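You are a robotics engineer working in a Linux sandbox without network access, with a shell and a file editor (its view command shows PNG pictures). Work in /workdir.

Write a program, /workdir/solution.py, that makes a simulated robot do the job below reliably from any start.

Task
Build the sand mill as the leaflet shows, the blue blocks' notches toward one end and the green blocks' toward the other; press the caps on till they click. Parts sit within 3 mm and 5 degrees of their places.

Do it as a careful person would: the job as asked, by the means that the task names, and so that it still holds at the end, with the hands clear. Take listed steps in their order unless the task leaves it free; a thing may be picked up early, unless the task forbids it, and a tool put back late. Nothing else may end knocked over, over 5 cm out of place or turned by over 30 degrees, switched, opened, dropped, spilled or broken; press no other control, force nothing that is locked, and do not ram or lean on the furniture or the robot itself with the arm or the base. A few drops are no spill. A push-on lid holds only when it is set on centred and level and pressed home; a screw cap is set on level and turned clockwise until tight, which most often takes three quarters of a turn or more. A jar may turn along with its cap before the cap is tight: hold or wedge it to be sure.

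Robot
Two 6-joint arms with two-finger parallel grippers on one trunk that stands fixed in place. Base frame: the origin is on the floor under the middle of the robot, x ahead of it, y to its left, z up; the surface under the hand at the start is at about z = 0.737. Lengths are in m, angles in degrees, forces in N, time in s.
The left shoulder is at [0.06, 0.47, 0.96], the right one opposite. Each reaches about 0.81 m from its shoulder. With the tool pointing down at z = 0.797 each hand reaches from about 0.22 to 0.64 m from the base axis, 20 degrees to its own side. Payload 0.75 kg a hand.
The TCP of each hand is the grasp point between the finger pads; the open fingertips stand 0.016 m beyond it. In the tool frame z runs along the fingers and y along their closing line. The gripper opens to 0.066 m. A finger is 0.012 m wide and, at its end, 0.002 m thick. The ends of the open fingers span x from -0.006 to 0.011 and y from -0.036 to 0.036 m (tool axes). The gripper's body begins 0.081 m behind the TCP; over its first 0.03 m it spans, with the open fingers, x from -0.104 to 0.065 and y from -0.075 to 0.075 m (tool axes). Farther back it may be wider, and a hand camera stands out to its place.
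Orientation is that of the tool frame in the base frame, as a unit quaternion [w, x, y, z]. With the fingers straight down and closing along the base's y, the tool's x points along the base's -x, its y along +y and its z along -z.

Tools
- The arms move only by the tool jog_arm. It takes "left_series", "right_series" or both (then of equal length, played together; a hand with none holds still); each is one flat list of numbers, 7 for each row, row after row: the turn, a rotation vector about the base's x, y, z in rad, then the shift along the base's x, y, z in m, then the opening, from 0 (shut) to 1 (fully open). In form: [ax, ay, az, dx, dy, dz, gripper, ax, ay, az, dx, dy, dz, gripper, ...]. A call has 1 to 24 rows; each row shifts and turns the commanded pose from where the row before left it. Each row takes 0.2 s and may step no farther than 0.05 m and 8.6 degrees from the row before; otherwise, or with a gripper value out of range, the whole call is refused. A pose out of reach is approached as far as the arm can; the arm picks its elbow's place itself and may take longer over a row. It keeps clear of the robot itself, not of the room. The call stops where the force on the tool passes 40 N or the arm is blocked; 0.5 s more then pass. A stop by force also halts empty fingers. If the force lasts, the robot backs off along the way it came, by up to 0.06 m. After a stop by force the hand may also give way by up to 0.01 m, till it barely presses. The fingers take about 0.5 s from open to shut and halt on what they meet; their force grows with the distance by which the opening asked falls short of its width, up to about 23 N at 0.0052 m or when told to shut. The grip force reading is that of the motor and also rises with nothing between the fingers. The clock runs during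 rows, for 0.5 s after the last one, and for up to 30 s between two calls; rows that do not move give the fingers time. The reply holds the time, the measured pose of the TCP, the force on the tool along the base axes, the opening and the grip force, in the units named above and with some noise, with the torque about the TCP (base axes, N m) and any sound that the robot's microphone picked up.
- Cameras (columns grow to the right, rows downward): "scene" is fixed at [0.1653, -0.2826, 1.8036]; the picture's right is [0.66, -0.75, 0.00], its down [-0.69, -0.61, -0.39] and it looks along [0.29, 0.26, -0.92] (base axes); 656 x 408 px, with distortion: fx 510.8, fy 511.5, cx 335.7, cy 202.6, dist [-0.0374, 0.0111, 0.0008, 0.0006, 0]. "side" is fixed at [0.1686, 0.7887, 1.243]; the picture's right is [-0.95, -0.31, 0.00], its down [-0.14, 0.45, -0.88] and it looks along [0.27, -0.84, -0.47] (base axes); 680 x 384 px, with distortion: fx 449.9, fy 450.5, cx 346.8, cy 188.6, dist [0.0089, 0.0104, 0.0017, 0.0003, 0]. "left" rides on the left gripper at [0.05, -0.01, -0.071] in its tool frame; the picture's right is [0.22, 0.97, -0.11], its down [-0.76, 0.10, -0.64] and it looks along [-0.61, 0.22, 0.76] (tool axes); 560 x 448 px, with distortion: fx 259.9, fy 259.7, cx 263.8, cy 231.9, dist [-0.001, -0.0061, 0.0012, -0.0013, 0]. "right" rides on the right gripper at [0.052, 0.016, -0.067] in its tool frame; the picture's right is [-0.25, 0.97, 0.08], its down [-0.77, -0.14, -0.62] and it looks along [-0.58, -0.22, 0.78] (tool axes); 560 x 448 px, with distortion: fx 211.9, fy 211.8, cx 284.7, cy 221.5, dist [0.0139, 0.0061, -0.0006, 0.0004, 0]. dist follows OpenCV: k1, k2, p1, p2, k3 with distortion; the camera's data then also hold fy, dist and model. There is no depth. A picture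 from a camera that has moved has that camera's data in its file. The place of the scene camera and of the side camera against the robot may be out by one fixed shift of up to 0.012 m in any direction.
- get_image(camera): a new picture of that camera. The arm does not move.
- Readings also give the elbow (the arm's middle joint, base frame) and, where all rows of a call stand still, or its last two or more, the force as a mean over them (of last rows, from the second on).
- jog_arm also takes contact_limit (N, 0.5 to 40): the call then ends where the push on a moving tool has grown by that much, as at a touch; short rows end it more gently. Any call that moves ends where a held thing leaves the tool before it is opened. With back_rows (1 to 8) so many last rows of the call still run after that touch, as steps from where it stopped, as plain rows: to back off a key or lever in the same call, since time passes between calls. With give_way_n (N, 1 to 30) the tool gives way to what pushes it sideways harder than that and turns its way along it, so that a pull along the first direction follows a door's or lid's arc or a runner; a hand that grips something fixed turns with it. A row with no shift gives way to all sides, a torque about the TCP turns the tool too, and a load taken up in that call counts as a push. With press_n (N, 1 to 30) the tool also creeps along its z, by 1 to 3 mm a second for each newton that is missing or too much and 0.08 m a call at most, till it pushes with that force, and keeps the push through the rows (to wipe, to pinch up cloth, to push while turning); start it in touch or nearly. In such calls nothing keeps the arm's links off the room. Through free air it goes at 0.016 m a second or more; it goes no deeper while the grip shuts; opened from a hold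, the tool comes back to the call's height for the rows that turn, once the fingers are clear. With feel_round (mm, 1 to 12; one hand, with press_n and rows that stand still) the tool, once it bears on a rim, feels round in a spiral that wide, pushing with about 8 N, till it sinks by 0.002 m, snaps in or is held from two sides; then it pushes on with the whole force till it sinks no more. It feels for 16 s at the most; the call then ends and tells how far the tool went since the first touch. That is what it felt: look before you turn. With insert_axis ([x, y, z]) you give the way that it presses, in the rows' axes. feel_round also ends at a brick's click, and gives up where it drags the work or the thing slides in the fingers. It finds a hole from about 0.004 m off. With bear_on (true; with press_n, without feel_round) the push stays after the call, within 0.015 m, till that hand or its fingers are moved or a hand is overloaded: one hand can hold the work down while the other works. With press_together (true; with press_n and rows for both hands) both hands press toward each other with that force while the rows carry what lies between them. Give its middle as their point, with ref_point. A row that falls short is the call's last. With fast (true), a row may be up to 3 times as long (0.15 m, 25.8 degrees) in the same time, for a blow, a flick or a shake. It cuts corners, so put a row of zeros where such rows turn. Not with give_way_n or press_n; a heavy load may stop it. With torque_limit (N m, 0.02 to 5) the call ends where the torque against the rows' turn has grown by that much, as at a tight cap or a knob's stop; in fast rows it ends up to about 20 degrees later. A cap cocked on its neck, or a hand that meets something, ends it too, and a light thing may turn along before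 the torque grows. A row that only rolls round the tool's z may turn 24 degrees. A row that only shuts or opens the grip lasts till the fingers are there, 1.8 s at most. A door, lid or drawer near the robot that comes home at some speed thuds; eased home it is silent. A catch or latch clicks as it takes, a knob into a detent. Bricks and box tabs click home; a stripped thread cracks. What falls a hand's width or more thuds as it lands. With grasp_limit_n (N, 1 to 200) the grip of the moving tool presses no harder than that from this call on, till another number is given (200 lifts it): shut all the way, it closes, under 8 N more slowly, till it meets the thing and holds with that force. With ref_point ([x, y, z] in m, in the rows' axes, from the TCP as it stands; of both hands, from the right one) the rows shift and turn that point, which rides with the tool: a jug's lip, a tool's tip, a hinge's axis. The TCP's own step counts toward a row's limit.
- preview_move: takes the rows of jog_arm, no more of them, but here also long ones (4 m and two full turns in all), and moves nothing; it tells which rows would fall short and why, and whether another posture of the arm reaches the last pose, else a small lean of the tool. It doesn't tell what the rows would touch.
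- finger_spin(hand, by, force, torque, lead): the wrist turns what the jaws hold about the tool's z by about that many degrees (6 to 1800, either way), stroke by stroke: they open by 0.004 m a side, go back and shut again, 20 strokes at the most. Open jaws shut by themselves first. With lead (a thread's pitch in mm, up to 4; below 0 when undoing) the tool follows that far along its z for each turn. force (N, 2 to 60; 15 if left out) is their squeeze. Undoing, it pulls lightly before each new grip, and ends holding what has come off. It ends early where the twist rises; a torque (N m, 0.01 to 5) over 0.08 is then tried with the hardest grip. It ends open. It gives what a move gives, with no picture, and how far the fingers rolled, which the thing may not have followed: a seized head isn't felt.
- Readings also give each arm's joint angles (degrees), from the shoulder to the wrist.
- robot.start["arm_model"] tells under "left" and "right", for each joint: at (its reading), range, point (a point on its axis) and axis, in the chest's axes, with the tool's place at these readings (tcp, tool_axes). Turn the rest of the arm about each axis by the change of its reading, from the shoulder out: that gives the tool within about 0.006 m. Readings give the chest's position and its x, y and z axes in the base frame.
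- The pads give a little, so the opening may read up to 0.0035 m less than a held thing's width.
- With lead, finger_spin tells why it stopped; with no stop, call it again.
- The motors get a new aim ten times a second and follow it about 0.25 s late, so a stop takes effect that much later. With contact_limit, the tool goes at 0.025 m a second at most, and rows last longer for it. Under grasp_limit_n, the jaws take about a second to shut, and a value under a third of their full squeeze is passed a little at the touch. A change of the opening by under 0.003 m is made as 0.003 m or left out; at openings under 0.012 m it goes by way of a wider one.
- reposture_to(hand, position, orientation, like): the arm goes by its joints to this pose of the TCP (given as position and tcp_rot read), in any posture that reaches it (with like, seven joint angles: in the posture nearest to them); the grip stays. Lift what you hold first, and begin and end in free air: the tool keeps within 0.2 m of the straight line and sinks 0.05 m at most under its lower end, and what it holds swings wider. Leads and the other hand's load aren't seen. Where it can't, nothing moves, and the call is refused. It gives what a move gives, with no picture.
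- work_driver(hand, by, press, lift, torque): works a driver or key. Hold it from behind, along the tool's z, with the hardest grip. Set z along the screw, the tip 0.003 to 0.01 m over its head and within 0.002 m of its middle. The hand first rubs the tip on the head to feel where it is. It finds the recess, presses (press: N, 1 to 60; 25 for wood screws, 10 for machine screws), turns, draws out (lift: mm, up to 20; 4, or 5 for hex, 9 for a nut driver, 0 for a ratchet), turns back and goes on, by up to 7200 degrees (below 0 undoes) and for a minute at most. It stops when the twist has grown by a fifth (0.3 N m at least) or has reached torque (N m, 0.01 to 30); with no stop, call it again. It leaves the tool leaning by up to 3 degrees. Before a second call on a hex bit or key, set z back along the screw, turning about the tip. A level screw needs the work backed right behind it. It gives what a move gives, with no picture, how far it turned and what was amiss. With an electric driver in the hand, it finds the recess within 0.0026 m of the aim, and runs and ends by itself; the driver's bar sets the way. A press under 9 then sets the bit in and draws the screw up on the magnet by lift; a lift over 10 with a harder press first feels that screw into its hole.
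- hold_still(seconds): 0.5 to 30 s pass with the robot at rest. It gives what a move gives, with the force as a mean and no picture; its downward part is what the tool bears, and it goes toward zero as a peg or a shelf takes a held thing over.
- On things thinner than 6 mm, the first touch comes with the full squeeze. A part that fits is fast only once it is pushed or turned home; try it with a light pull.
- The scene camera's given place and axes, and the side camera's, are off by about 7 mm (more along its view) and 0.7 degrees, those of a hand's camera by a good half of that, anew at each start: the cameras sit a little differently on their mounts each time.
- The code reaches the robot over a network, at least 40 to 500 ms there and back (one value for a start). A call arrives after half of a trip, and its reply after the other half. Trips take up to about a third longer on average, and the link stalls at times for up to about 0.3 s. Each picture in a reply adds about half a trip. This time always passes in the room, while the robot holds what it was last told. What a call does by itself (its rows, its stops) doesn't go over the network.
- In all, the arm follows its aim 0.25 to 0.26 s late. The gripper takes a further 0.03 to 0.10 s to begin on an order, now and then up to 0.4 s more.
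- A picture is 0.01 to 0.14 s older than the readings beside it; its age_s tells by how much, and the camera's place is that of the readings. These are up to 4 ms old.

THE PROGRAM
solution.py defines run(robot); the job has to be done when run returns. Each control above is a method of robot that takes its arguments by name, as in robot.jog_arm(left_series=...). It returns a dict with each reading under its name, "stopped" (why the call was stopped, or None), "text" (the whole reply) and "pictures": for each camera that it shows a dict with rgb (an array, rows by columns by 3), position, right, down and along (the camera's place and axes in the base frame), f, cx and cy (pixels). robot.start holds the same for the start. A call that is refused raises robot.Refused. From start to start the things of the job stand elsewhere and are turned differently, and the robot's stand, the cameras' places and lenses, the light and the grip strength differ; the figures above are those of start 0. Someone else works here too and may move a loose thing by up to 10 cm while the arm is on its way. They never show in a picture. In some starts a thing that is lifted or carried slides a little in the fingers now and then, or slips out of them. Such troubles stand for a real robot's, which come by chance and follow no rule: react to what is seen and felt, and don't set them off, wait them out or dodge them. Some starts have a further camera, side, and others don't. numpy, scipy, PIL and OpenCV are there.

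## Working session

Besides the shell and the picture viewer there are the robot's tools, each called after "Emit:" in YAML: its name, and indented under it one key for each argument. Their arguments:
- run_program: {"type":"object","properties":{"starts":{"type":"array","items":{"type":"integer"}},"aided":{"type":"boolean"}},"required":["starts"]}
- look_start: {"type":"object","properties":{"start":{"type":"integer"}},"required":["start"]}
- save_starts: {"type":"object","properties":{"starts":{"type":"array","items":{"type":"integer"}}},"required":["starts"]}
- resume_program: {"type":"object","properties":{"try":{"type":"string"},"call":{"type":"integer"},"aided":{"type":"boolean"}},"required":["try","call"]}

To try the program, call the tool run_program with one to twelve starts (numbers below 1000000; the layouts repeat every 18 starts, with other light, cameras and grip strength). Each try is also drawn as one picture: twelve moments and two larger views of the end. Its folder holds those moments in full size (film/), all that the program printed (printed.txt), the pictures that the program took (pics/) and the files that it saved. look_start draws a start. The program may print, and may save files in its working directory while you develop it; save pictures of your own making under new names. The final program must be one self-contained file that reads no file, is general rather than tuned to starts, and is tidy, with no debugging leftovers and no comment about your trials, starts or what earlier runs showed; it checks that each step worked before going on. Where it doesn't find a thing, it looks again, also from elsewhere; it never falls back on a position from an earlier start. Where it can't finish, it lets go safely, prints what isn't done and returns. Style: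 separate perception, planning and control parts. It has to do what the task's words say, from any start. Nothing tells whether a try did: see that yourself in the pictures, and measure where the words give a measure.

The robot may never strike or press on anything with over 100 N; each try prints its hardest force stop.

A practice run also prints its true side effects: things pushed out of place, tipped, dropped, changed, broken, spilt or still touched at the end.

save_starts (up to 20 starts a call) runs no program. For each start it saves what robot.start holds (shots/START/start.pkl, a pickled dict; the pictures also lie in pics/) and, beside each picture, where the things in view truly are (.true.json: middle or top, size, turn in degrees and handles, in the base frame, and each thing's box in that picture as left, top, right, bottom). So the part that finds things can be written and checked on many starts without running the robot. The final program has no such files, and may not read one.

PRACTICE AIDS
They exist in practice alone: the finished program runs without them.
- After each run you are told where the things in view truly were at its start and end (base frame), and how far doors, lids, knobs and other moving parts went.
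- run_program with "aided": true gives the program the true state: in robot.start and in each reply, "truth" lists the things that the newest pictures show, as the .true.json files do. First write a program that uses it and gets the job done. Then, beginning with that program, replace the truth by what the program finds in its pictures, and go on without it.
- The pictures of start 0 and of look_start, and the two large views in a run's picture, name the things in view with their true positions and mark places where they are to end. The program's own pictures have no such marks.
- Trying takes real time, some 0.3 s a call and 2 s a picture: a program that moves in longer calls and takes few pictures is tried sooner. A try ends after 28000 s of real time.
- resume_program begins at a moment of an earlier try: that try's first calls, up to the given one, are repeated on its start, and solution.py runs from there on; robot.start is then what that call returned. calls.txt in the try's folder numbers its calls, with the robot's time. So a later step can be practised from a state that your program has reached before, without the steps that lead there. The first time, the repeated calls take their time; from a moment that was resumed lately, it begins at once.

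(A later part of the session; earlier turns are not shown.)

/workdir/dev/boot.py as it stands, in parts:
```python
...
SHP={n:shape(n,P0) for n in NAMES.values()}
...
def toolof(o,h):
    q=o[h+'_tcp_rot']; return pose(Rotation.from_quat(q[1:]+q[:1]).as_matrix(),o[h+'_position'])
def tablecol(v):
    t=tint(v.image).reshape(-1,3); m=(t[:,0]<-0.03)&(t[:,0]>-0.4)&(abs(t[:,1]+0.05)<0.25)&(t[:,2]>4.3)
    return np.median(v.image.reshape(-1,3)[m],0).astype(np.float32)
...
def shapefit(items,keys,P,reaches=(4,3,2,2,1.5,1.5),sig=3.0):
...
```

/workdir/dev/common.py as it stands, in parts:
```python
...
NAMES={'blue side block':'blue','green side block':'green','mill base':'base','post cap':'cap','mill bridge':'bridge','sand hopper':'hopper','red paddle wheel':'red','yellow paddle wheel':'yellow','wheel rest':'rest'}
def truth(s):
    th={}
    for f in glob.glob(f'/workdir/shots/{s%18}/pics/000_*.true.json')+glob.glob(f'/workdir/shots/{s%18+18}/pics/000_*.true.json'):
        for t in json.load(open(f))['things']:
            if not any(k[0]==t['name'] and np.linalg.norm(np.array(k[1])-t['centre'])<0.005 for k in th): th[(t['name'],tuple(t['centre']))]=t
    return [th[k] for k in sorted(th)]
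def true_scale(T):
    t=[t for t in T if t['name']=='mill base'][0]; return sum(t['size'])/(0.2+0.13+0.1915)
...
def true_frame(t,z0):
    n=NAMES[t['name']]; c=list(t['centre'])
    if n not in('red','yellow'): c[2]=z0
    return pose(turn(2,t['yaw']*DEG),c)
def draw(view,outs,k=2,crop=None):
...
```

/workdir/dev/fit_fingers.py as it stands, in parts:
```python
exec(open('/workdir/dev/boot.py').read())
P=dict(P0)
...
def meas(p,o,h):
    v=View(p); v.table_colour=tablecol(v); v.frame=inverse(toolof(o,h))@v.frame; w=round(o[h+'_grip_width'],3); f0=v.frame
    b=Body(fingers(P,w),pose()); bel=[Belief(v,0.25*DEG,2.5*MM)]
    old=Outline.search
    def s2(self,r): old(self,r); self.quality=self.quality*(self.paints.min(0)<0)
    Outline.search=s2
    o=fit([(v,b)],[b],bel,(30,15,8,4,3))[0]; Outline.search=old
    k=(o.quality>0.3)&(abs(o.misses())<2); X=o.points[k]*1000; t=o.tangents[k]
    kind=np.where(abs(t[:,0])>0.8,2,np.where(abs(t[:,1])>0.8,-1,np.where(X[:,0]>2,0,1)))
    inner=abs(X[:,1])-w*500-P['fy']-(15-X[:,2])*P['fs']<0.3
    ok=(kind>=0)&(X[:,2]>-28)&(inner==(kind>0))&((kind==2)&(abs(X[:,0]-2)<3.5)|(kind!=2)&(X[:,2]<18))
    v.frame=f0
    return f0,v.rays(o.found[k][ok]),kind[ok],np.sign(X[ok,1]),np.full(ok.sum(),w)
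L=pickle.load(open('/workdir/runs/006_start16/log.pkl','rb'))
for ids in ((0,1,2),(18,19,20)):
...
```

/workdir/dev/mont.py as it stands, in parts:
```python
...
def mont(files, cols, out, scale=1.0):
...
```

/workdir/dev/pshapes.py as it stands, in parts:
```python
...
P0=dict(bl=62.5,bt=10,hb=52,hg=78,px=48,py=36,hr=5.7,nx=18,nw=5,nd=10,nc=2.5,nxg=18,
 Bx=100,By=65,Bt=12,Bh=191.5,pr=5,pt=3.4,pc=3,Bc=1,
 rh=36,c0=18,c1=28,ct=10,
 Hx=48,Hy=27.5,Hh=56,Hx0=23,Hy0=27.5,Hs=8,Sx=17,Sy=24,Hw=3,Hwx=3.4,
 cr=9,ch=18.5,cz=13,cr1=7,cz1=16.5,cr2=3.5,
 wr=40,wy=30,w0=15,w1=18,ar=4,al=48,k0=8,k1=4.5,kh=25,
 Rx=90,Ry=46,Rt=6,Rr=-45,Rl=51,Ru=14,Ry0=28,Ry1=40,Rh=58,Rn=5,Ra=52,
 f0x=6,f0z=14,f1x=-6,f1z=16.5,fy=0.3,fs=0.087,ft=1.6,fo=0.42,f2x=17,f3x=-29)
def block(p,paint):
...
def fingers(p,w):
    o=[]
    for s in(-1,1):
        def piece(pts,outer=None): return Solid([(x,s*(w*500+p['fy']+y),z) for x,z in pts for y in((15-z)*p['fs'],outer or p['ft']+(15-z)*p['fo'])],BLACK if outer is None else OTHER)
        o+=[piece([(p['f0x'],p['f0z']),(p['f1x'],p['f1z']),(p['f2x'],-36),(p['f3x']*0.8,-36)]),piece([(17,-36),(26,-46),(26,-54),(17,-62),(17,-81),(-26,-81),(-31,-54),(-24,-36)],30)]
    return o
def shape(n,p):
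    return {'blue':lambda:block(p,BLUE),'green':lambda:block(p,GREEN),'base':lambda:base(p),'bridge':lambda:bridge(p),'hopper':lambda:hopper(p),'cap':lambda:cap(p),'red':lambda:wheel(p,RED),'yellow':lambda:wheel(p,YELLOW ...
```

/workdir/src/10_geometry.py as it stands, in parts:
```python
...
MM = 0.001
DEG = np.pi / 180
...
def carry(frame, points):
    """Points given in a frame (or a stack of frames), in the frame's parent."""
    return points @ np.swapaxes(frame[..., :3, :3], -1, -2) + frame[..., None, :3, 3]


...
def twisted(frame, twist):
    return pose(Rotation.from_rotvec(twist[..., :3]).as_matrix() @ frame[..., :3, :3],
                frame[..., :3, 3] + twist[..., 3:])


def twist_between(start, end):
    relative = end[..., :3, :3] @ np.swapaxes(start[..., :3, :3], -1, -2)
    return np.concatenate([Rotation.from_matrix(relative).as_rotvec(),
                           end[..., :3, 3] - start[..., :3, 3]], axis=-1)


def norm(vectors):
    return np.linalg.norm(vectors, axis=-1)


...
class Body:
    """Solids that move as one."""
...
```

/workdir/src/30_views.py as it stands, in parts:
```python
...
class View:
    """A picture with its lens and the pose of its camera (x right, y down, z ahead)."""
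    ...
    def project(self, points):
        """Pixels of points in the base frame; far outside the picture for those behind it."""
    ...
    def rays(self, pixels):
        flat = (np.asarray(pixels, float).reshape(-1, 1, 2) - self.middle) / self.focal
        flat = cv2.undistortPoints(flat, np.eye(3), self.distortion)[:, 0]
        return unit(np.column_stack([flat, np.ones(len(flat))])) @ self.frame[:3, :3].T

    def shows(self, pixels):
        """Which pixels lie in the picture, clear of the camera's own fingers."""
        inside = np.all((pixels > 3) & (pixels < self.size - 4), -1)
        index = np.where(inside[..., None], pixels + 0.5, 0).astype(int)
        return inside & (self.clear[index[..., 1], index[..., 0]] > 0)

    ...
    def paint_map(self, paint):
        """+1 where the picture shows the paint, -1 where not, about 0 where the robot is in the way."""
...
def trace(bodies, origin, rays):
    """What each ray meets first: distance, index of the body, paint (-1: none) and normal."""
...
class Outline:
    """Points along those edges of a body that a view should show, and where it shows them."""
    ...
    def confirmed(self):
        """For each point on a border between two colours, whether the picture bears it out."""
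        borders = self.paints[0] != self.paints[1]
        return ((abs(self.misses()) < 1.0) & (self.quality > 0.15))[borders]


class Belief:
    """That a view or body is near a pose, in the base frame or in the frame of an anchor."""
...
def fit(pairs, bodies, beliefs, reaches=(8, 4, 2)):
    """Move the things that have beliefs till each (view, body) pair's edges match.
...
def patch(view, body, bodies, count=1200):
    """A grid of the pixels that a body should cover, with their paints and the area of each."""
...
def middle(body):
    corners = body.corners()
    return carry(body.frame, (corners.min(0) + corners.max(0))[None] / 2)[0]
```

View /workdir/out/a.png

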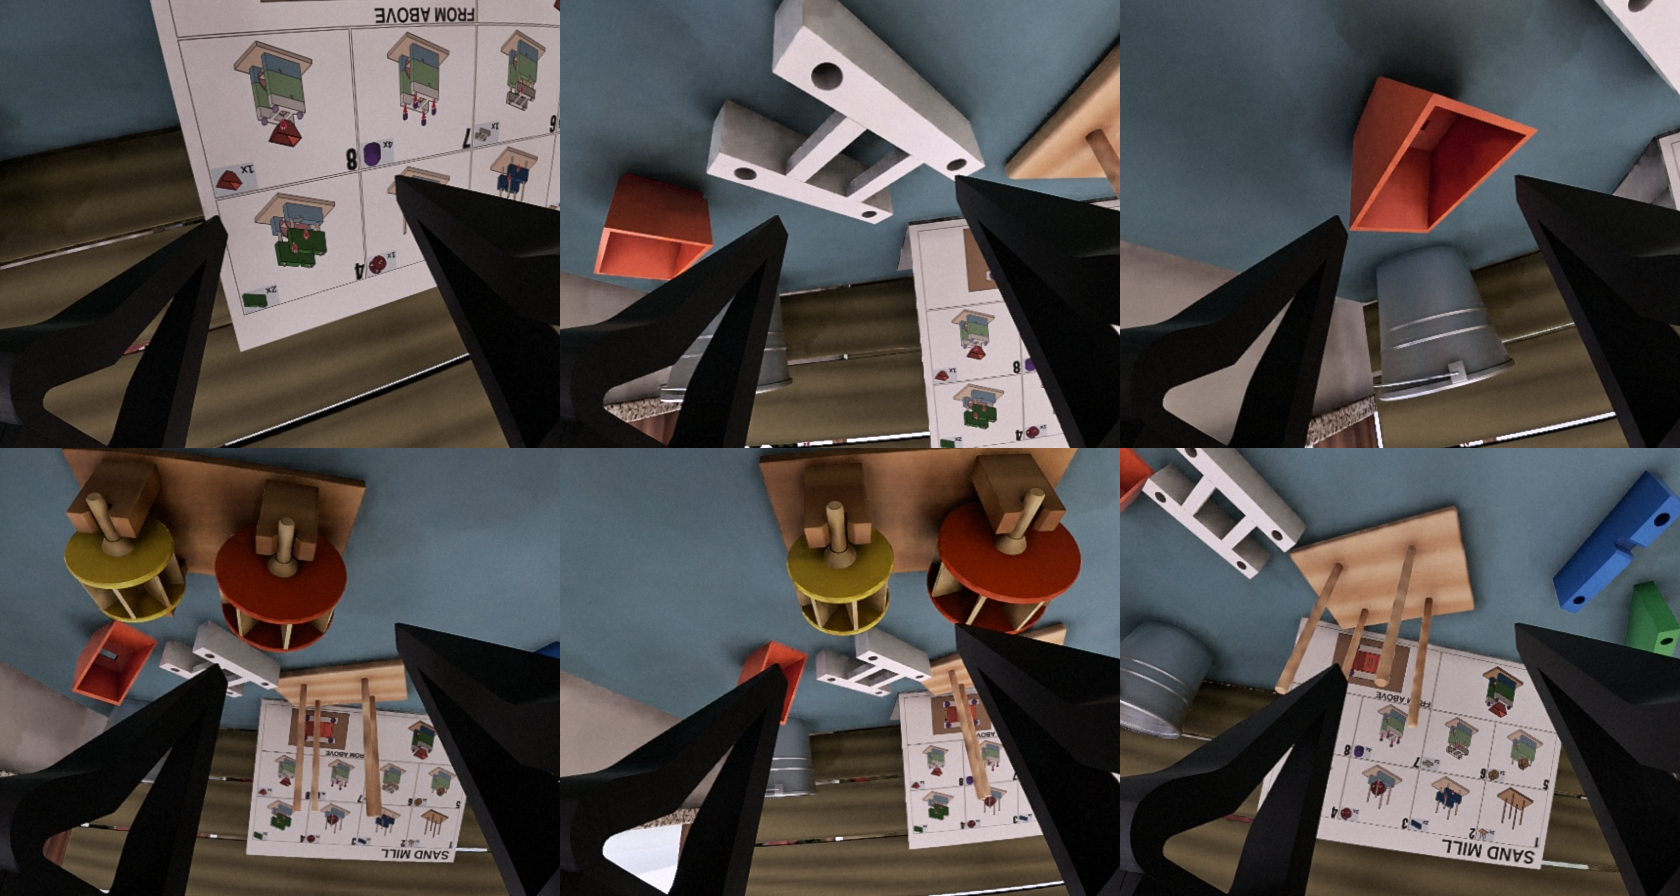

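```bash
cd /workdir && export OMP_NUM_THREADS=1 OPENBLAS_NUM_THREADS=1 && sed -i 's/f0x=6,f0z=14,f1x=-6,f1z=16.5,fy=0.3,fs=0.087,ft=1.6,fo=0.42,f2x=17,f3x=-29/f0x=7.8,f0z=16.05,f1x=-1.9,f1z=16.05,fy=0.0,fs=0.1,ft=2.47,fo=0.433,f2x=18.3,f3x=-26/' dev/pshapes.py && cat > dev/fit_parts.py <<'E'
exec(open('/workdir/dev/boot.py').read())
P=dict(P0)
L5=pickle.load(open('/workdir/runs/005_start2/log.pkl','rb')); L6=pickle.load(open('/workdir/runs/006_start16/log.pkl','rb'))
def scene(e,s):
    T0=truth(s); sc=true_scale(T0); T=e[4]
    z0=np.median([t['centre'][2]-t['size'][2]/2 for t in T if NAMES.get(t['name']) in('blue','green','base','cap','bridge','hopper','rest')])
    B=[]
    for t in T:
        if t['name'] in NAMES:
            b=Body(SHP[NAMES[t['name']]],true_frame(t,z0),sc); b.name=NAMES[t['name']]; B.append(b)
    return B
def mkview(e):
    h,o,p=e[:3]; v=View(p); v.table_colour=tablecol(v)
    f=Body(fingers(P,o[h+'_grip_width']),toolof(o,h))
    g=np.mgrid[0:v.size[1]:4,0:v.size[0]:4].reshape(2,-1).T[:,::-1]
    m=(trace([f],v.frame[:3,3],v.rays(g))[1]>=0).reshape(v.size[1]//4,-1).astype(np.uint8)
    v.clear=1-cv2.resize(cv2.dilate(m,np.ones((7,7))),tuple(v.size),interpolation=cv2.INTER_NEAREST)
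    v.reported=v.frame
    return v
items=[]; ims=[]
for L,s,ids in ((L5,2,range(3,35)),(L6,16,range(4,18))):
    for i in ids:
        e=L[i]; v=mkview(e); B=scene(e,s)
        # coarse: rotation search
        pts=[];pa=[]
        for b in B:
            px,paints,area=patch(v,b,B,300)
            if len(px): pts.append(v.rays(px)); pa.append(paints)
        R=np.vstack(pts); pa=np.concatenate(pa); best=(-1e9,None); f0=v.frame
        for rng,st in((8,2),(1.5,0.75)):
          c0=np.zeros(3) if best[1] is None else best[1]
          for r in itertools.product(np.arange(-rng,rng+.1,st),repeat=3):
            r=c0+r; v.frame=twisted(f0,np.r_[r*DEG,0,0,0]); px=v.project(f0[:3,3]+R); ok=v.shows(px); q=px[ok].astype(int)
            sc=sum(v.paint_map(k)[q[pa[ok]==k,1],q[pa[ok]==k,0]].sum() for k in np.unique(pa))+0.3*(~ok).sum()
            if sc>best[0]: best=(sc,r)
        v.frame=twisted(f0,np.r_[best[1]*DEG,0,0,0])
        outs=fit([(v,b) for b in B],B,[Belief(v,3*DEG,10*MM)],(16,12,8,6,4,3,2))
        c=np.concatenate([o.confirmed() for o in outs])
        print(s,i,e[3],[b.name for b in B],twist_between(f0,v.frame)*U,len(c),c.mean().round(2))
        items.append((s,i,v.frame,c.mean())); ims.append(draw(v,outs,1))
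pickle.dump(items,open('/workdir/out/poses.pkl','wb'))
mont(ims[::4],4,'/workdir/out/a.png',0.9)
E
time python3 dev/fit_parts.py | sed "s/\['.*'\]//"
```

```text
2 3 mill bridge  [ -1.52  -2.92  -1.87 -11.83   1.87  -0.33] 442 0.68
2 4 mill bridge  [  2.31  -2.18  -0.75 -11.41   2.18  -0.11] 451 0.69
2 5 mill bridge  [ -2.21  -0.73  -2.68 -12.6   -4.48  -3.61] 398 0.62
2 6 mill bridge  [ -2.61  -1.66  -2.76 -11.89  -3.04  -1.66] 451 0.67
2 7 mill bridge  [  1.98  -2.58  -0.47 -12.1    4.56   0.31] 410 0.81
2 8 mill bridge  [ -0.06  -3.45  -0.8  -12.32   1.69   0.36] 404 0.72
2 9 mill bridge  [-1.72 -3.49 -1.19  0.39  0.61  1.67] 595 0.57
2 10 sand hopper  [ -1.95  -2.12  -1.99 -10.7    1.19  -0.27] 375 0.81
2 11 sand hopper  [ -1.24  -1.78  -2.87 -11.79  -1.74  -3.05] 180 0.82
2 12 sand hopper  [ -1.82  -0.    -3.36 -12.81  -5.4   -3.77] 376 0.56
2 13 sand hopper  [-2.51 -0.96 -2.85 -8.05 -4.53 -1.78] 389 0.61
2 14 sand hopper  [ 1.77 -1.08 -1.64  2.71 -4.44  1.72] 214 0.49
2 15 sand hopper  [-8.25 -6.94 -2.2   1.17 -2.51 -3.38] 152 0.38
2 16 sand hopper  [-0.69 -4.03 -2.41  0.71 -8.41  4.82] 622 0.56
2 17 red paddle wheel  [ -0.6   -2.81  -1.92 -10.26   1.23   0.43] 699 0.6
2 18 red paddle wheel  [  3.29  -0.14  -0.83 -14.7    4.98   0.2 ] 886 0.59
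2 19 red paddle wheel  [-1.09 -0.6  -3.18 -9.48 -6.05 -1.76] 781 0.54
2 20 red paddle wheel  [-2.06 -0.99 -2.4  -9.29 -5.44 -2.93] 872 0.57
2 21 red paddle wheel  [  2.18  -2.15  -0.59 -13.59   4.73  -0.47] 844 0.59
2 22 red paddle wheel  [  0.1   -3.39  -1.06 -12.2    5.11  -1.1 ] 695 0.57
2 23 red paddle wheel  [-0.77 -3.02 -1.49 -2.21 -3.62  0.29] 375 0.7
2 24 yellow paddle wheel  [-1.28 -2.65 -2.   -9.92  0.33  0.26] 752 0.68
2 25 yellow paddle wheel  [  2.78  -1.65  -1.05 -12.26   4.07  -0.63] 641 0.61
2 26 yellow paddle wheel  [ -2.28  -0.15  -2.71 -11.14  -7.89  -2.11] 763 0.6
2 27 yellow paddle wheel  [-2.07 -0.85 -2.43 -7.31 -8.03 -3.42] 793 0.51
2 28 yellow paddle wheel  [  2.46  -2.2   -0.87 -12.89   5.46   0.25] 625 0.59
2 29 yellow paddle wheel  [  1.33  -3.14  -0.96 -10.37   1.4    0.15] 564 0.59
2 30 yellow paddle wheel  [-1.13 -2.48 -1.82 -1.12  5.69  2.58] 316 0.58
2 31 base  [  0.2   -2.14  -2.85 -10.59   3.19   0.75] 484 0.75
2 32 base  [  1.94  -2.04  -1.67 -12.16   4.28   1.31] 559 0.71
2 33 base  [  0.34  -1.84  -3.26 -12.03   0.22   1.14] 542 0.72
2 34 base  [ -0.79  -1.3   -3.29 -11.34  -2.87  -0.96] 515 0.69
16 4 cap  [ 4.45  1.26 -5.52  0.12 -0.51 -2.01] 38 1.0
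16 5 cap  [  3.56   0.95  -4.55 -18.24  -3.2   -5.79] 54 1.0
16 6 cap  [ 3.74 -1.   -4.11 -9.07  2.79 -8.02] 189 0.93
16 7 green side block  [ 0.85 -4.25 -3.59 -4.89 -0.67 -5.8 ] 455 0.82
16 8 green side block  [-0.04 -3.37 -4.94 -4.17 -4.02 -2.02] 434 0.81
16 9 green side block  [ 1.79 -4.27 -3.77 -3.29  0.69 -5.91] 512 0.79
16 10 green side block  [  2.99  -3.64  -2.31  -7.89 -15.73   2.33] 194 0.78
16 11 green side block  [  3.07  -5.17  -2.46 -11.77  -6.76  -7.46] 177 0.86
16 12 green side block  [ 2.77 -3.92 -2.39 -0.06 -4.92  0.98] 335 0.82
16 13 base  [-0.39 -2.18 -0.34 -8.2   6.45  4.32] 421 0.82
16 14 base  [  0.09  -2.29   0.22 -11.49   9.12   2.98] 381 0.77
16 15 base  [  0.    -2.1   -0.1  -11.34   2.17   3.63] 399 0.77
16 16 base  [-0.69 -1.58 -0.44 -7.83 -1.02  2.73] 410 0.83
16 17 base  [-0.83 -2.07 -0.56 -8.66  4.07  4.79] 388 0.87
real	0m20.128s
user	0m19.411s
sys	0m0.732s
```

View /workdir/out/a.png

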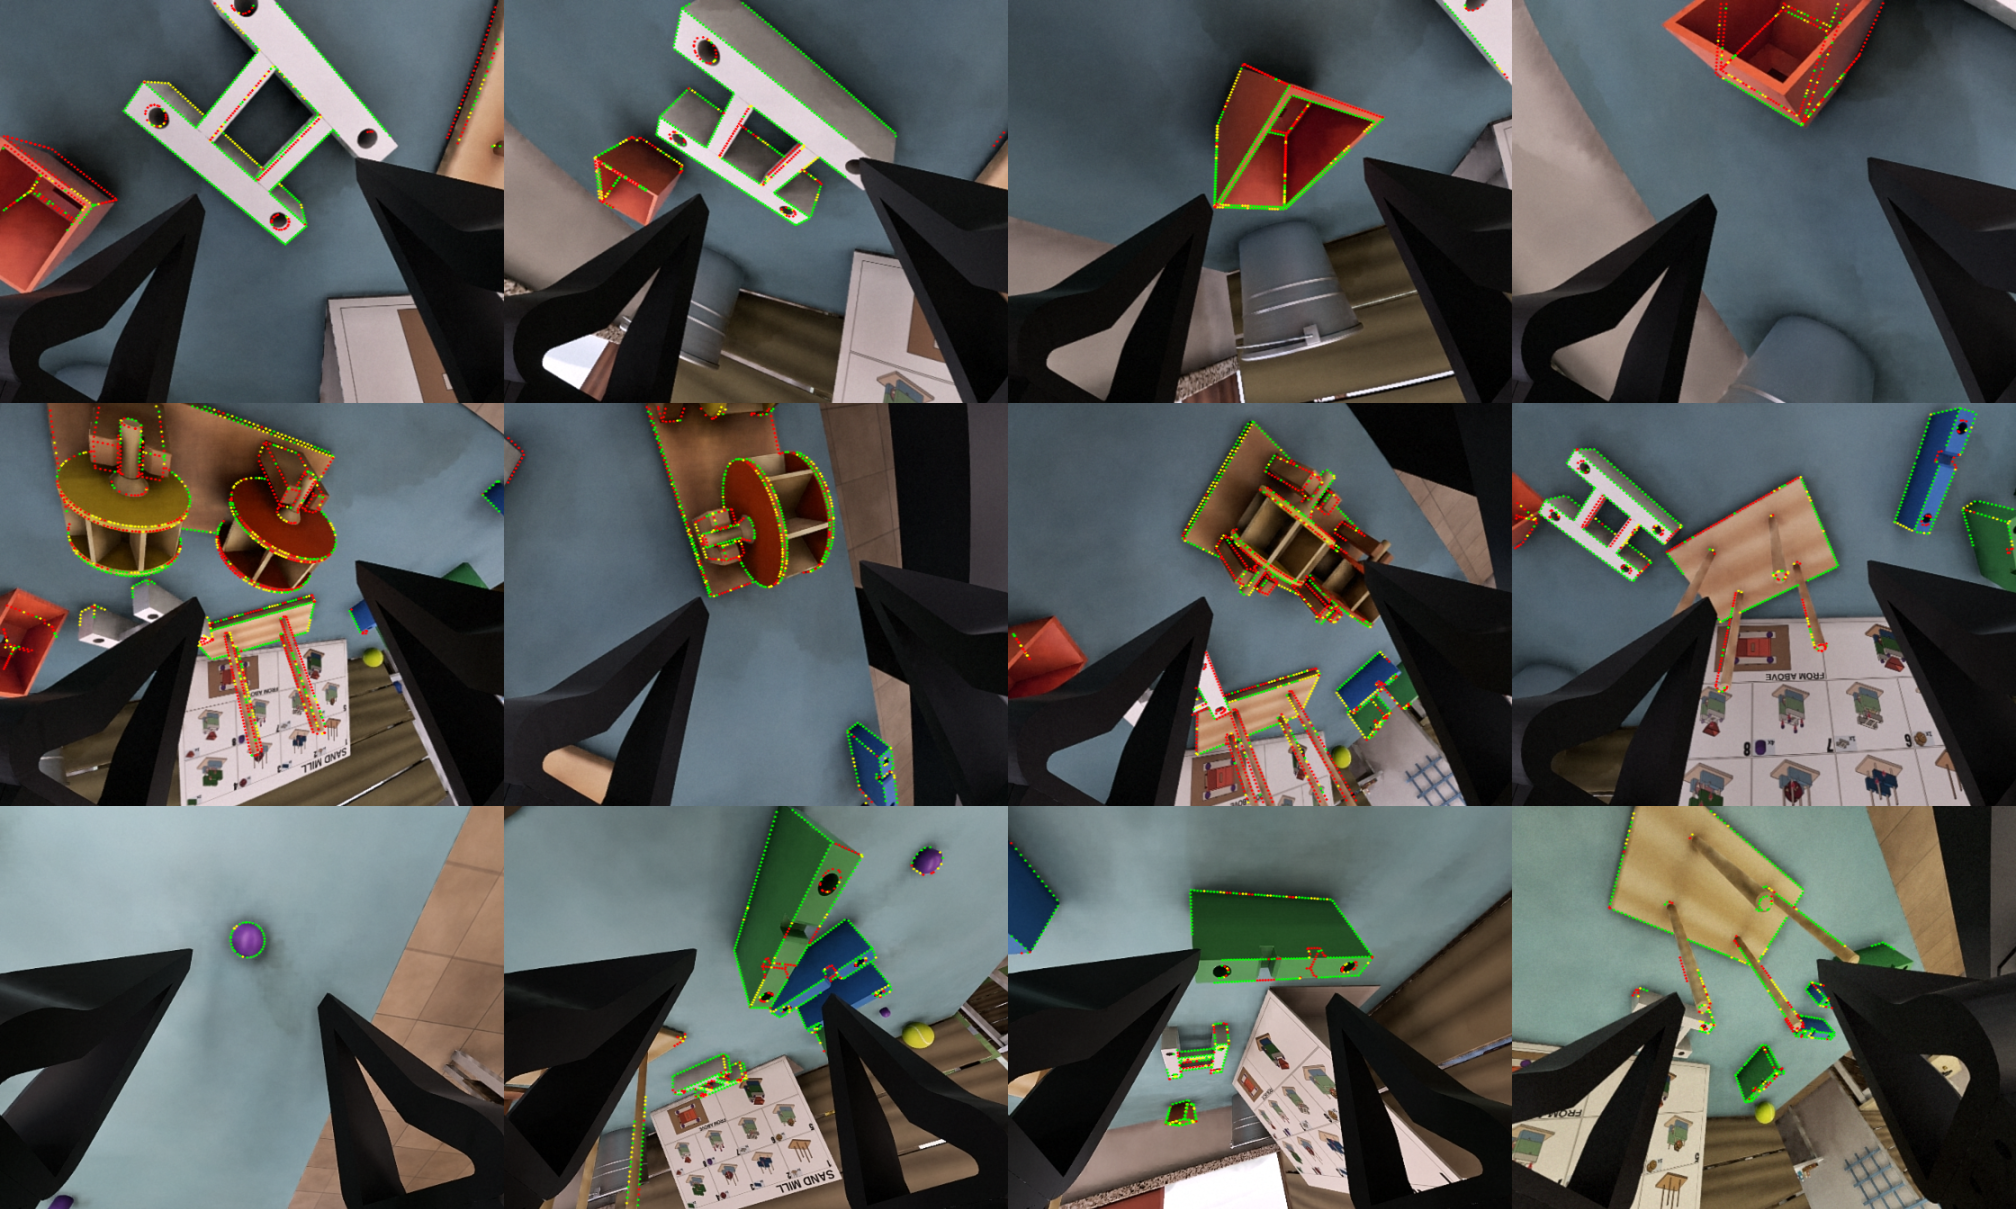

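```bash
cd /workdir && export OMP_NUM_THREADS=1 OPENBLAS_NUM_THREADS=1 && sed -i 's/nxg=18/nxg=-16/' dev/pshapes.py && python3 - <<'E'
s=open('/workdir/dev/fit_parts.py').read()
open('/workdir/dev/fp0.py','w').write(s[:s.index('items=[]; ims=[]')])
E
cat > dev/fit_parts2.py <<'E'
exec(open('/workdir/dev/fp0.py').read())
PS={(s,i):f for s,i,f,c in pickle.load(open('/workdir/out/poses.pkl','rb'))}
MK={n:(lambda p,n=n:shape(n,p)) for n in SHP}
def items(names,ids):
    out=[]
    for s,i in ids:
        e=(L5 if s==2 else L6)[i]; B=scene(e,s)
        for b in B:
            if b.name in names:
                v=mkview(e); v.frame=PS[s,i]
                if norm(v.frame[:3,3]-middle(b))<0.3 and len(Outline(v,b,B).points)>(15 if b.name=='cap' else 80): out.append((v,b,B,MK[b.name],[Belief(v,1*DEG,5*MM)]))
    return out
ims=[]
def go(names,ids,keys,n=3,**kw):
    it=items(names,ids); print(names,len(it)); outs=shapefit(it,keys.split(),P,reaches=(6,5,4,4,3,3,2,2,1.5,1.5),**kw)
    for o in sorted(outs,key=lambda o:-len(o.points))[:n]: ims.append(draw(o.view,[o],2,(330,250)))
    for n in names: SHP[n]=shape(n,P)
A=[(2,i) for i in range(3,35) if i not in(14,15,16)]+[(16,i) for i in range(4,18)]
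go(['bridge'],A,'px py hr c0 c1 ct bt rh',2)
go(['blue','green'],A,'nx nxg nw nd nc hb hg',3)
go(['base'],A,'pr pt pc Bt Bh By',2)
go(['hopper'],[(2,i) for i in range(3,14)],'Hy Hh Hx0 Hy0 Hs Hw Hwx',2)
json.dump(P,open('/workdir/out/P1.json','w'))
mont(ims,3,'/workdir/out/a.png',1)
E
time python3 dev/fit_parts2.py
```

```text
['bridge'] 12
{'px': (46.054, 0.03), 'py': (36.085, 0.02), 'hr': (5.631, 0.02), 'c0': (15.999, 0.03), 'c1': (28.057, 0.03), 'ct': (9.486, 0.06), 'bt': (9.964, 0.01), 'rh': (35.495, 0.07)} 0.96
['blue', 'green'] 9
{'nx': (15.696, 0.38), 'nxg': (-15.916, 0.1), 'nw': (4.693, 0.08), 'nd': (12.312, 0.23), 'nc': (2.754, 0.21), 'hb': (51.954, 0.35), 'hg': (78.361, 0.4)} 0.98
['base'] 13
{'pr': (4.808, 0.05), 'pt': (4.987, 0.03), 'pc': (-0.013, 3.0), 'Bt': (10.067, 0.12), 'Bh': (187.638, 0.2), 'By': (64.711, 0.04)} 0.96
['hopper'] 9
{'Hy': (27.505, 0.03), 'Hh': (53.131, 0.18), 'Hx0': (20.974, 0.08), 'Hy0': (27.594, 0.08), 'Hs': (6.863, 0.22), 'Hw': (3.13, 0.03), 'Hwx': (4.145, 0.04)} 0.85
real	0m31.848s
user	0m28.995s
sys	0m2.905s
```

View /workdir/out/a.png

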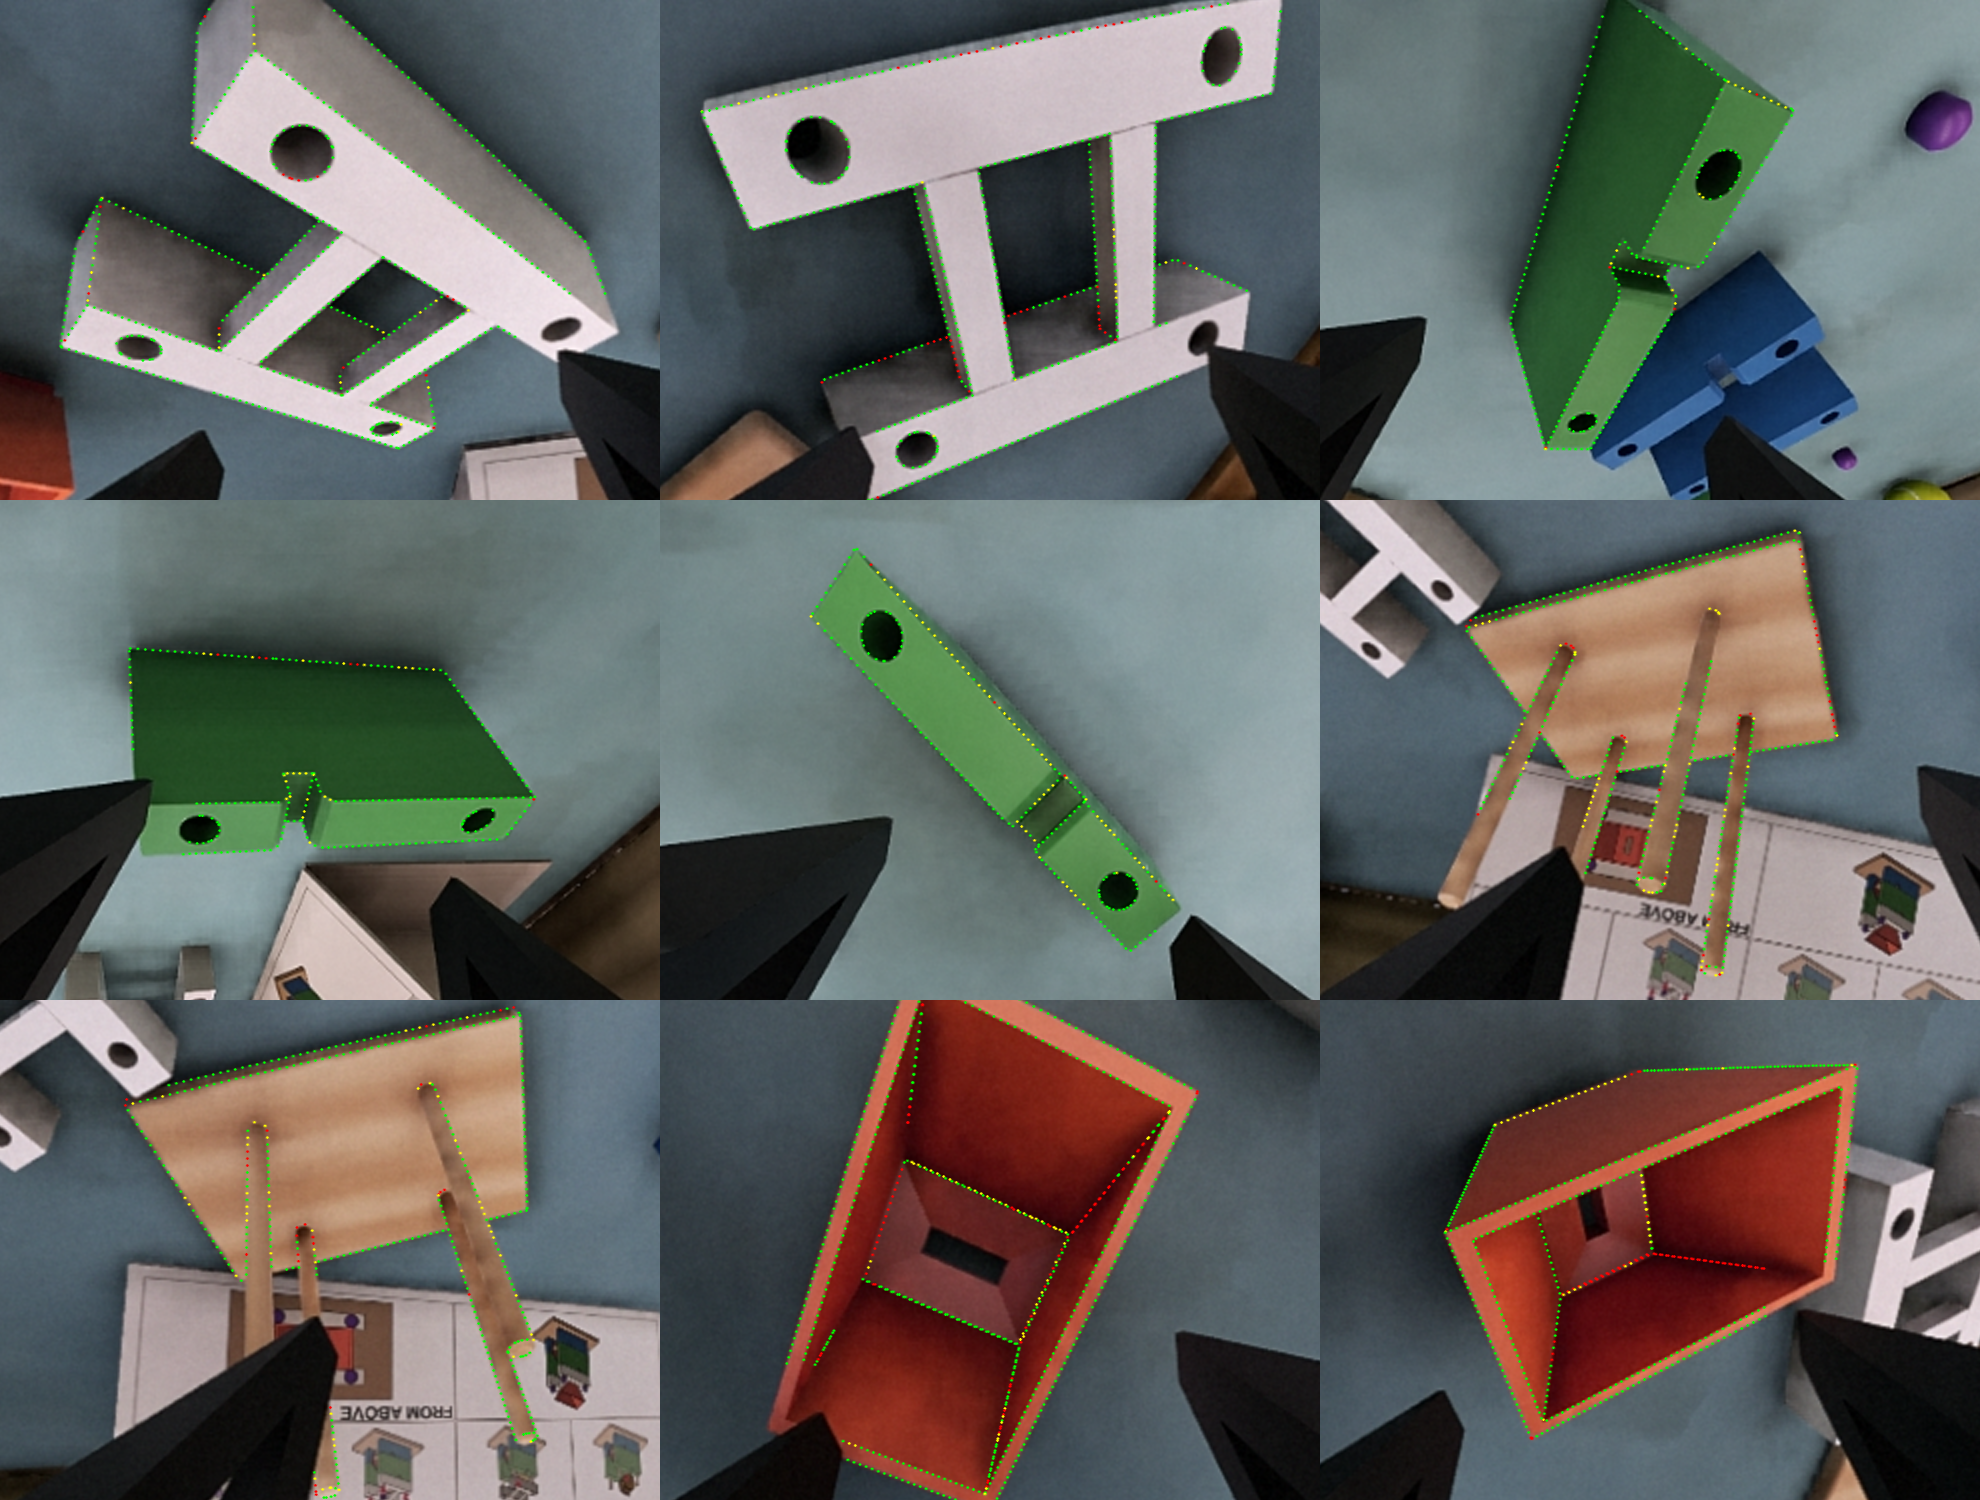

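```bash
cd /workdir && export OMP_NUM_THREADS=1 OPENBLAS_NUM_THREADS=1 && python3 - <<'E'
s=open('/workdir/dev/fit_parts2.py').read()
s=s[:s.index("go(['bridge']")]
s=s.replace("PS={","P.update(px=46,hr=5.6,c0=16,nx=16,nxg=-16,nw=4.6,nd=12,nc=3,Bt=10,pt=2.5,pc=3.5,Hx0=21,Hs=8,Hwx=4,Ry0=26,Ry1=42);SHP={n:shape(n,P) for n in SHP}\nPS={")
s+='''
for s in (2,16,0,1):
  T=truth(s); sc=true_scale(T); print(s,sc,[(NAMES[t['name']],(np.array(t['size'])/sc*1000).round(1).tolist()) for t in T if t['name'] in NAMES and NAMES[t['name']] in ('base','hopper','red','yellow','rest','bridge')])
go(['red','yellow'],A,'wy w0 w1 ar al k0 k1 kh',2)
go(['rest'],A,'Ry Rt Rr Rl Ru Ry0 Ry1 Rh Rn',2)
go(['cap'],A,'cz cr1 cz1 cr2 ch',1)
json.dump(P,open('/workdir/out/P1.json','w'))
# post tips
c=[]
for v,b,B,mk,bel in items(['base'],A):
    fit([(v,b)],B,bel,(4,3,2))
    for a in(-1,1):
        for d in(-1,1):
            X=carry(b.frame,np.array([[a*46,d*36,189]])*MM*b.scale)[0]; px=v.project(X)
            if v.shows(px) and px.min()>25 and (v.size-px).min()>25:
                x,y=px.astype(int); c.append((norm(X-v.frame[:3,3]),cv2.resize(v.image[y-20:y+20,x-20:x+20,::-1].astype(np.uint8),(164,164),interpolation=cv2.INTER_CUBIC)))
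c.sort(key=lambda t:t[0]); ims.append(np.vstack([np.hstack([k[1] for k in c[r*4:r*4+4]]) for r in range(3)]))
mont(ims,3,'/workdir/out/a.png',1)
'''
open('/workdir/dev/fit_parts3.py','w').write(s)
E
time python3 dev/fit_parts3.py
```

```text
2 0.9395973154362415 [('base', [200.1, 129.8, 191.6]), ('bridge', [125.6, 92.6, 36.2]), ('red', [79.8, 95.8, 79.8]), ('hopper', [95.8, 55.3, 56.4]), ('rest', [179.9, 92.6, 58.5]), ('yellow', [59.6, 95.8, 59.6])]
16 0.9395973154362415 [('base', [200.1, 129.8, 191.6]), ('bridge', [125.6, 92.6, 36.2]), ('red', [79.8, 95.8, 79.8]), ('hopper', [95.8, 55.3, 56.4]), ('rest', [180.9, 92.6, 58.5]), ('yellow', [60.7, 95.8, 60.7])]
0 1.012464046021093 [('base', [199.5, 130.4, 191.6]), ('bridge', [125.4, 91.9, 35.6]), ('red', [80.0, 95.8, 80.0]), ('hopper', [95.8, 55.3, 56.3]), ('rest', [179.8, 91.9, 58.3]), ('yellow', [60.2, 95.8, 60.2])]
1 0.9242569511025885 [('base', [200.2, 129.8, 191.5]), ('bridge', [125.5, 92.0, 35.7]), ('red', [80.1, 96.3, 80.1]), ('hopper', [96.3, 55.2, 56.3]), ('rest', [179.6, 92.0, 58.4]), ('yellow', [59.5, 96.3, 59.5])]
['red', 'yellow'] 24
{'wy': (29.793, 0.1), 'w0': (13.969, 0.04), 'w1': (18.096, 0.05), 'ar': (4.037, 0.03), 'al': (48.008, 0.12), 'k0': (9.278, 0.06), 'k1': (5.355, 0.09), 'kh': (24.639, 0.09)} 0.8
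['rest'] 15
{'Ry': (45.751, 0.04), 'Rt': (7.498, 0.12), 'Rr': (-46.182, 0.09), 'Rl': (50.174, 0.08), 'Ru': (15.84, 0.03), 'Ry0': (27.311, 0.08), 'Ry1': (41.86, 0.04), 'Rh': (57.774, 0.15), 'Rn': (4.69, 0.04)} 0.78
['cap'] 6
{'cz': (12.493, 0.75), 'cr1': (6.79, 0.51), 'cz1': (16.141, 0.69), 'cr2': (4.177, 1.57), 'ch': (17.435, 0.76)} 0.99
real	0m35.534s
user	0m31.036s
sys	0m4.560s
```

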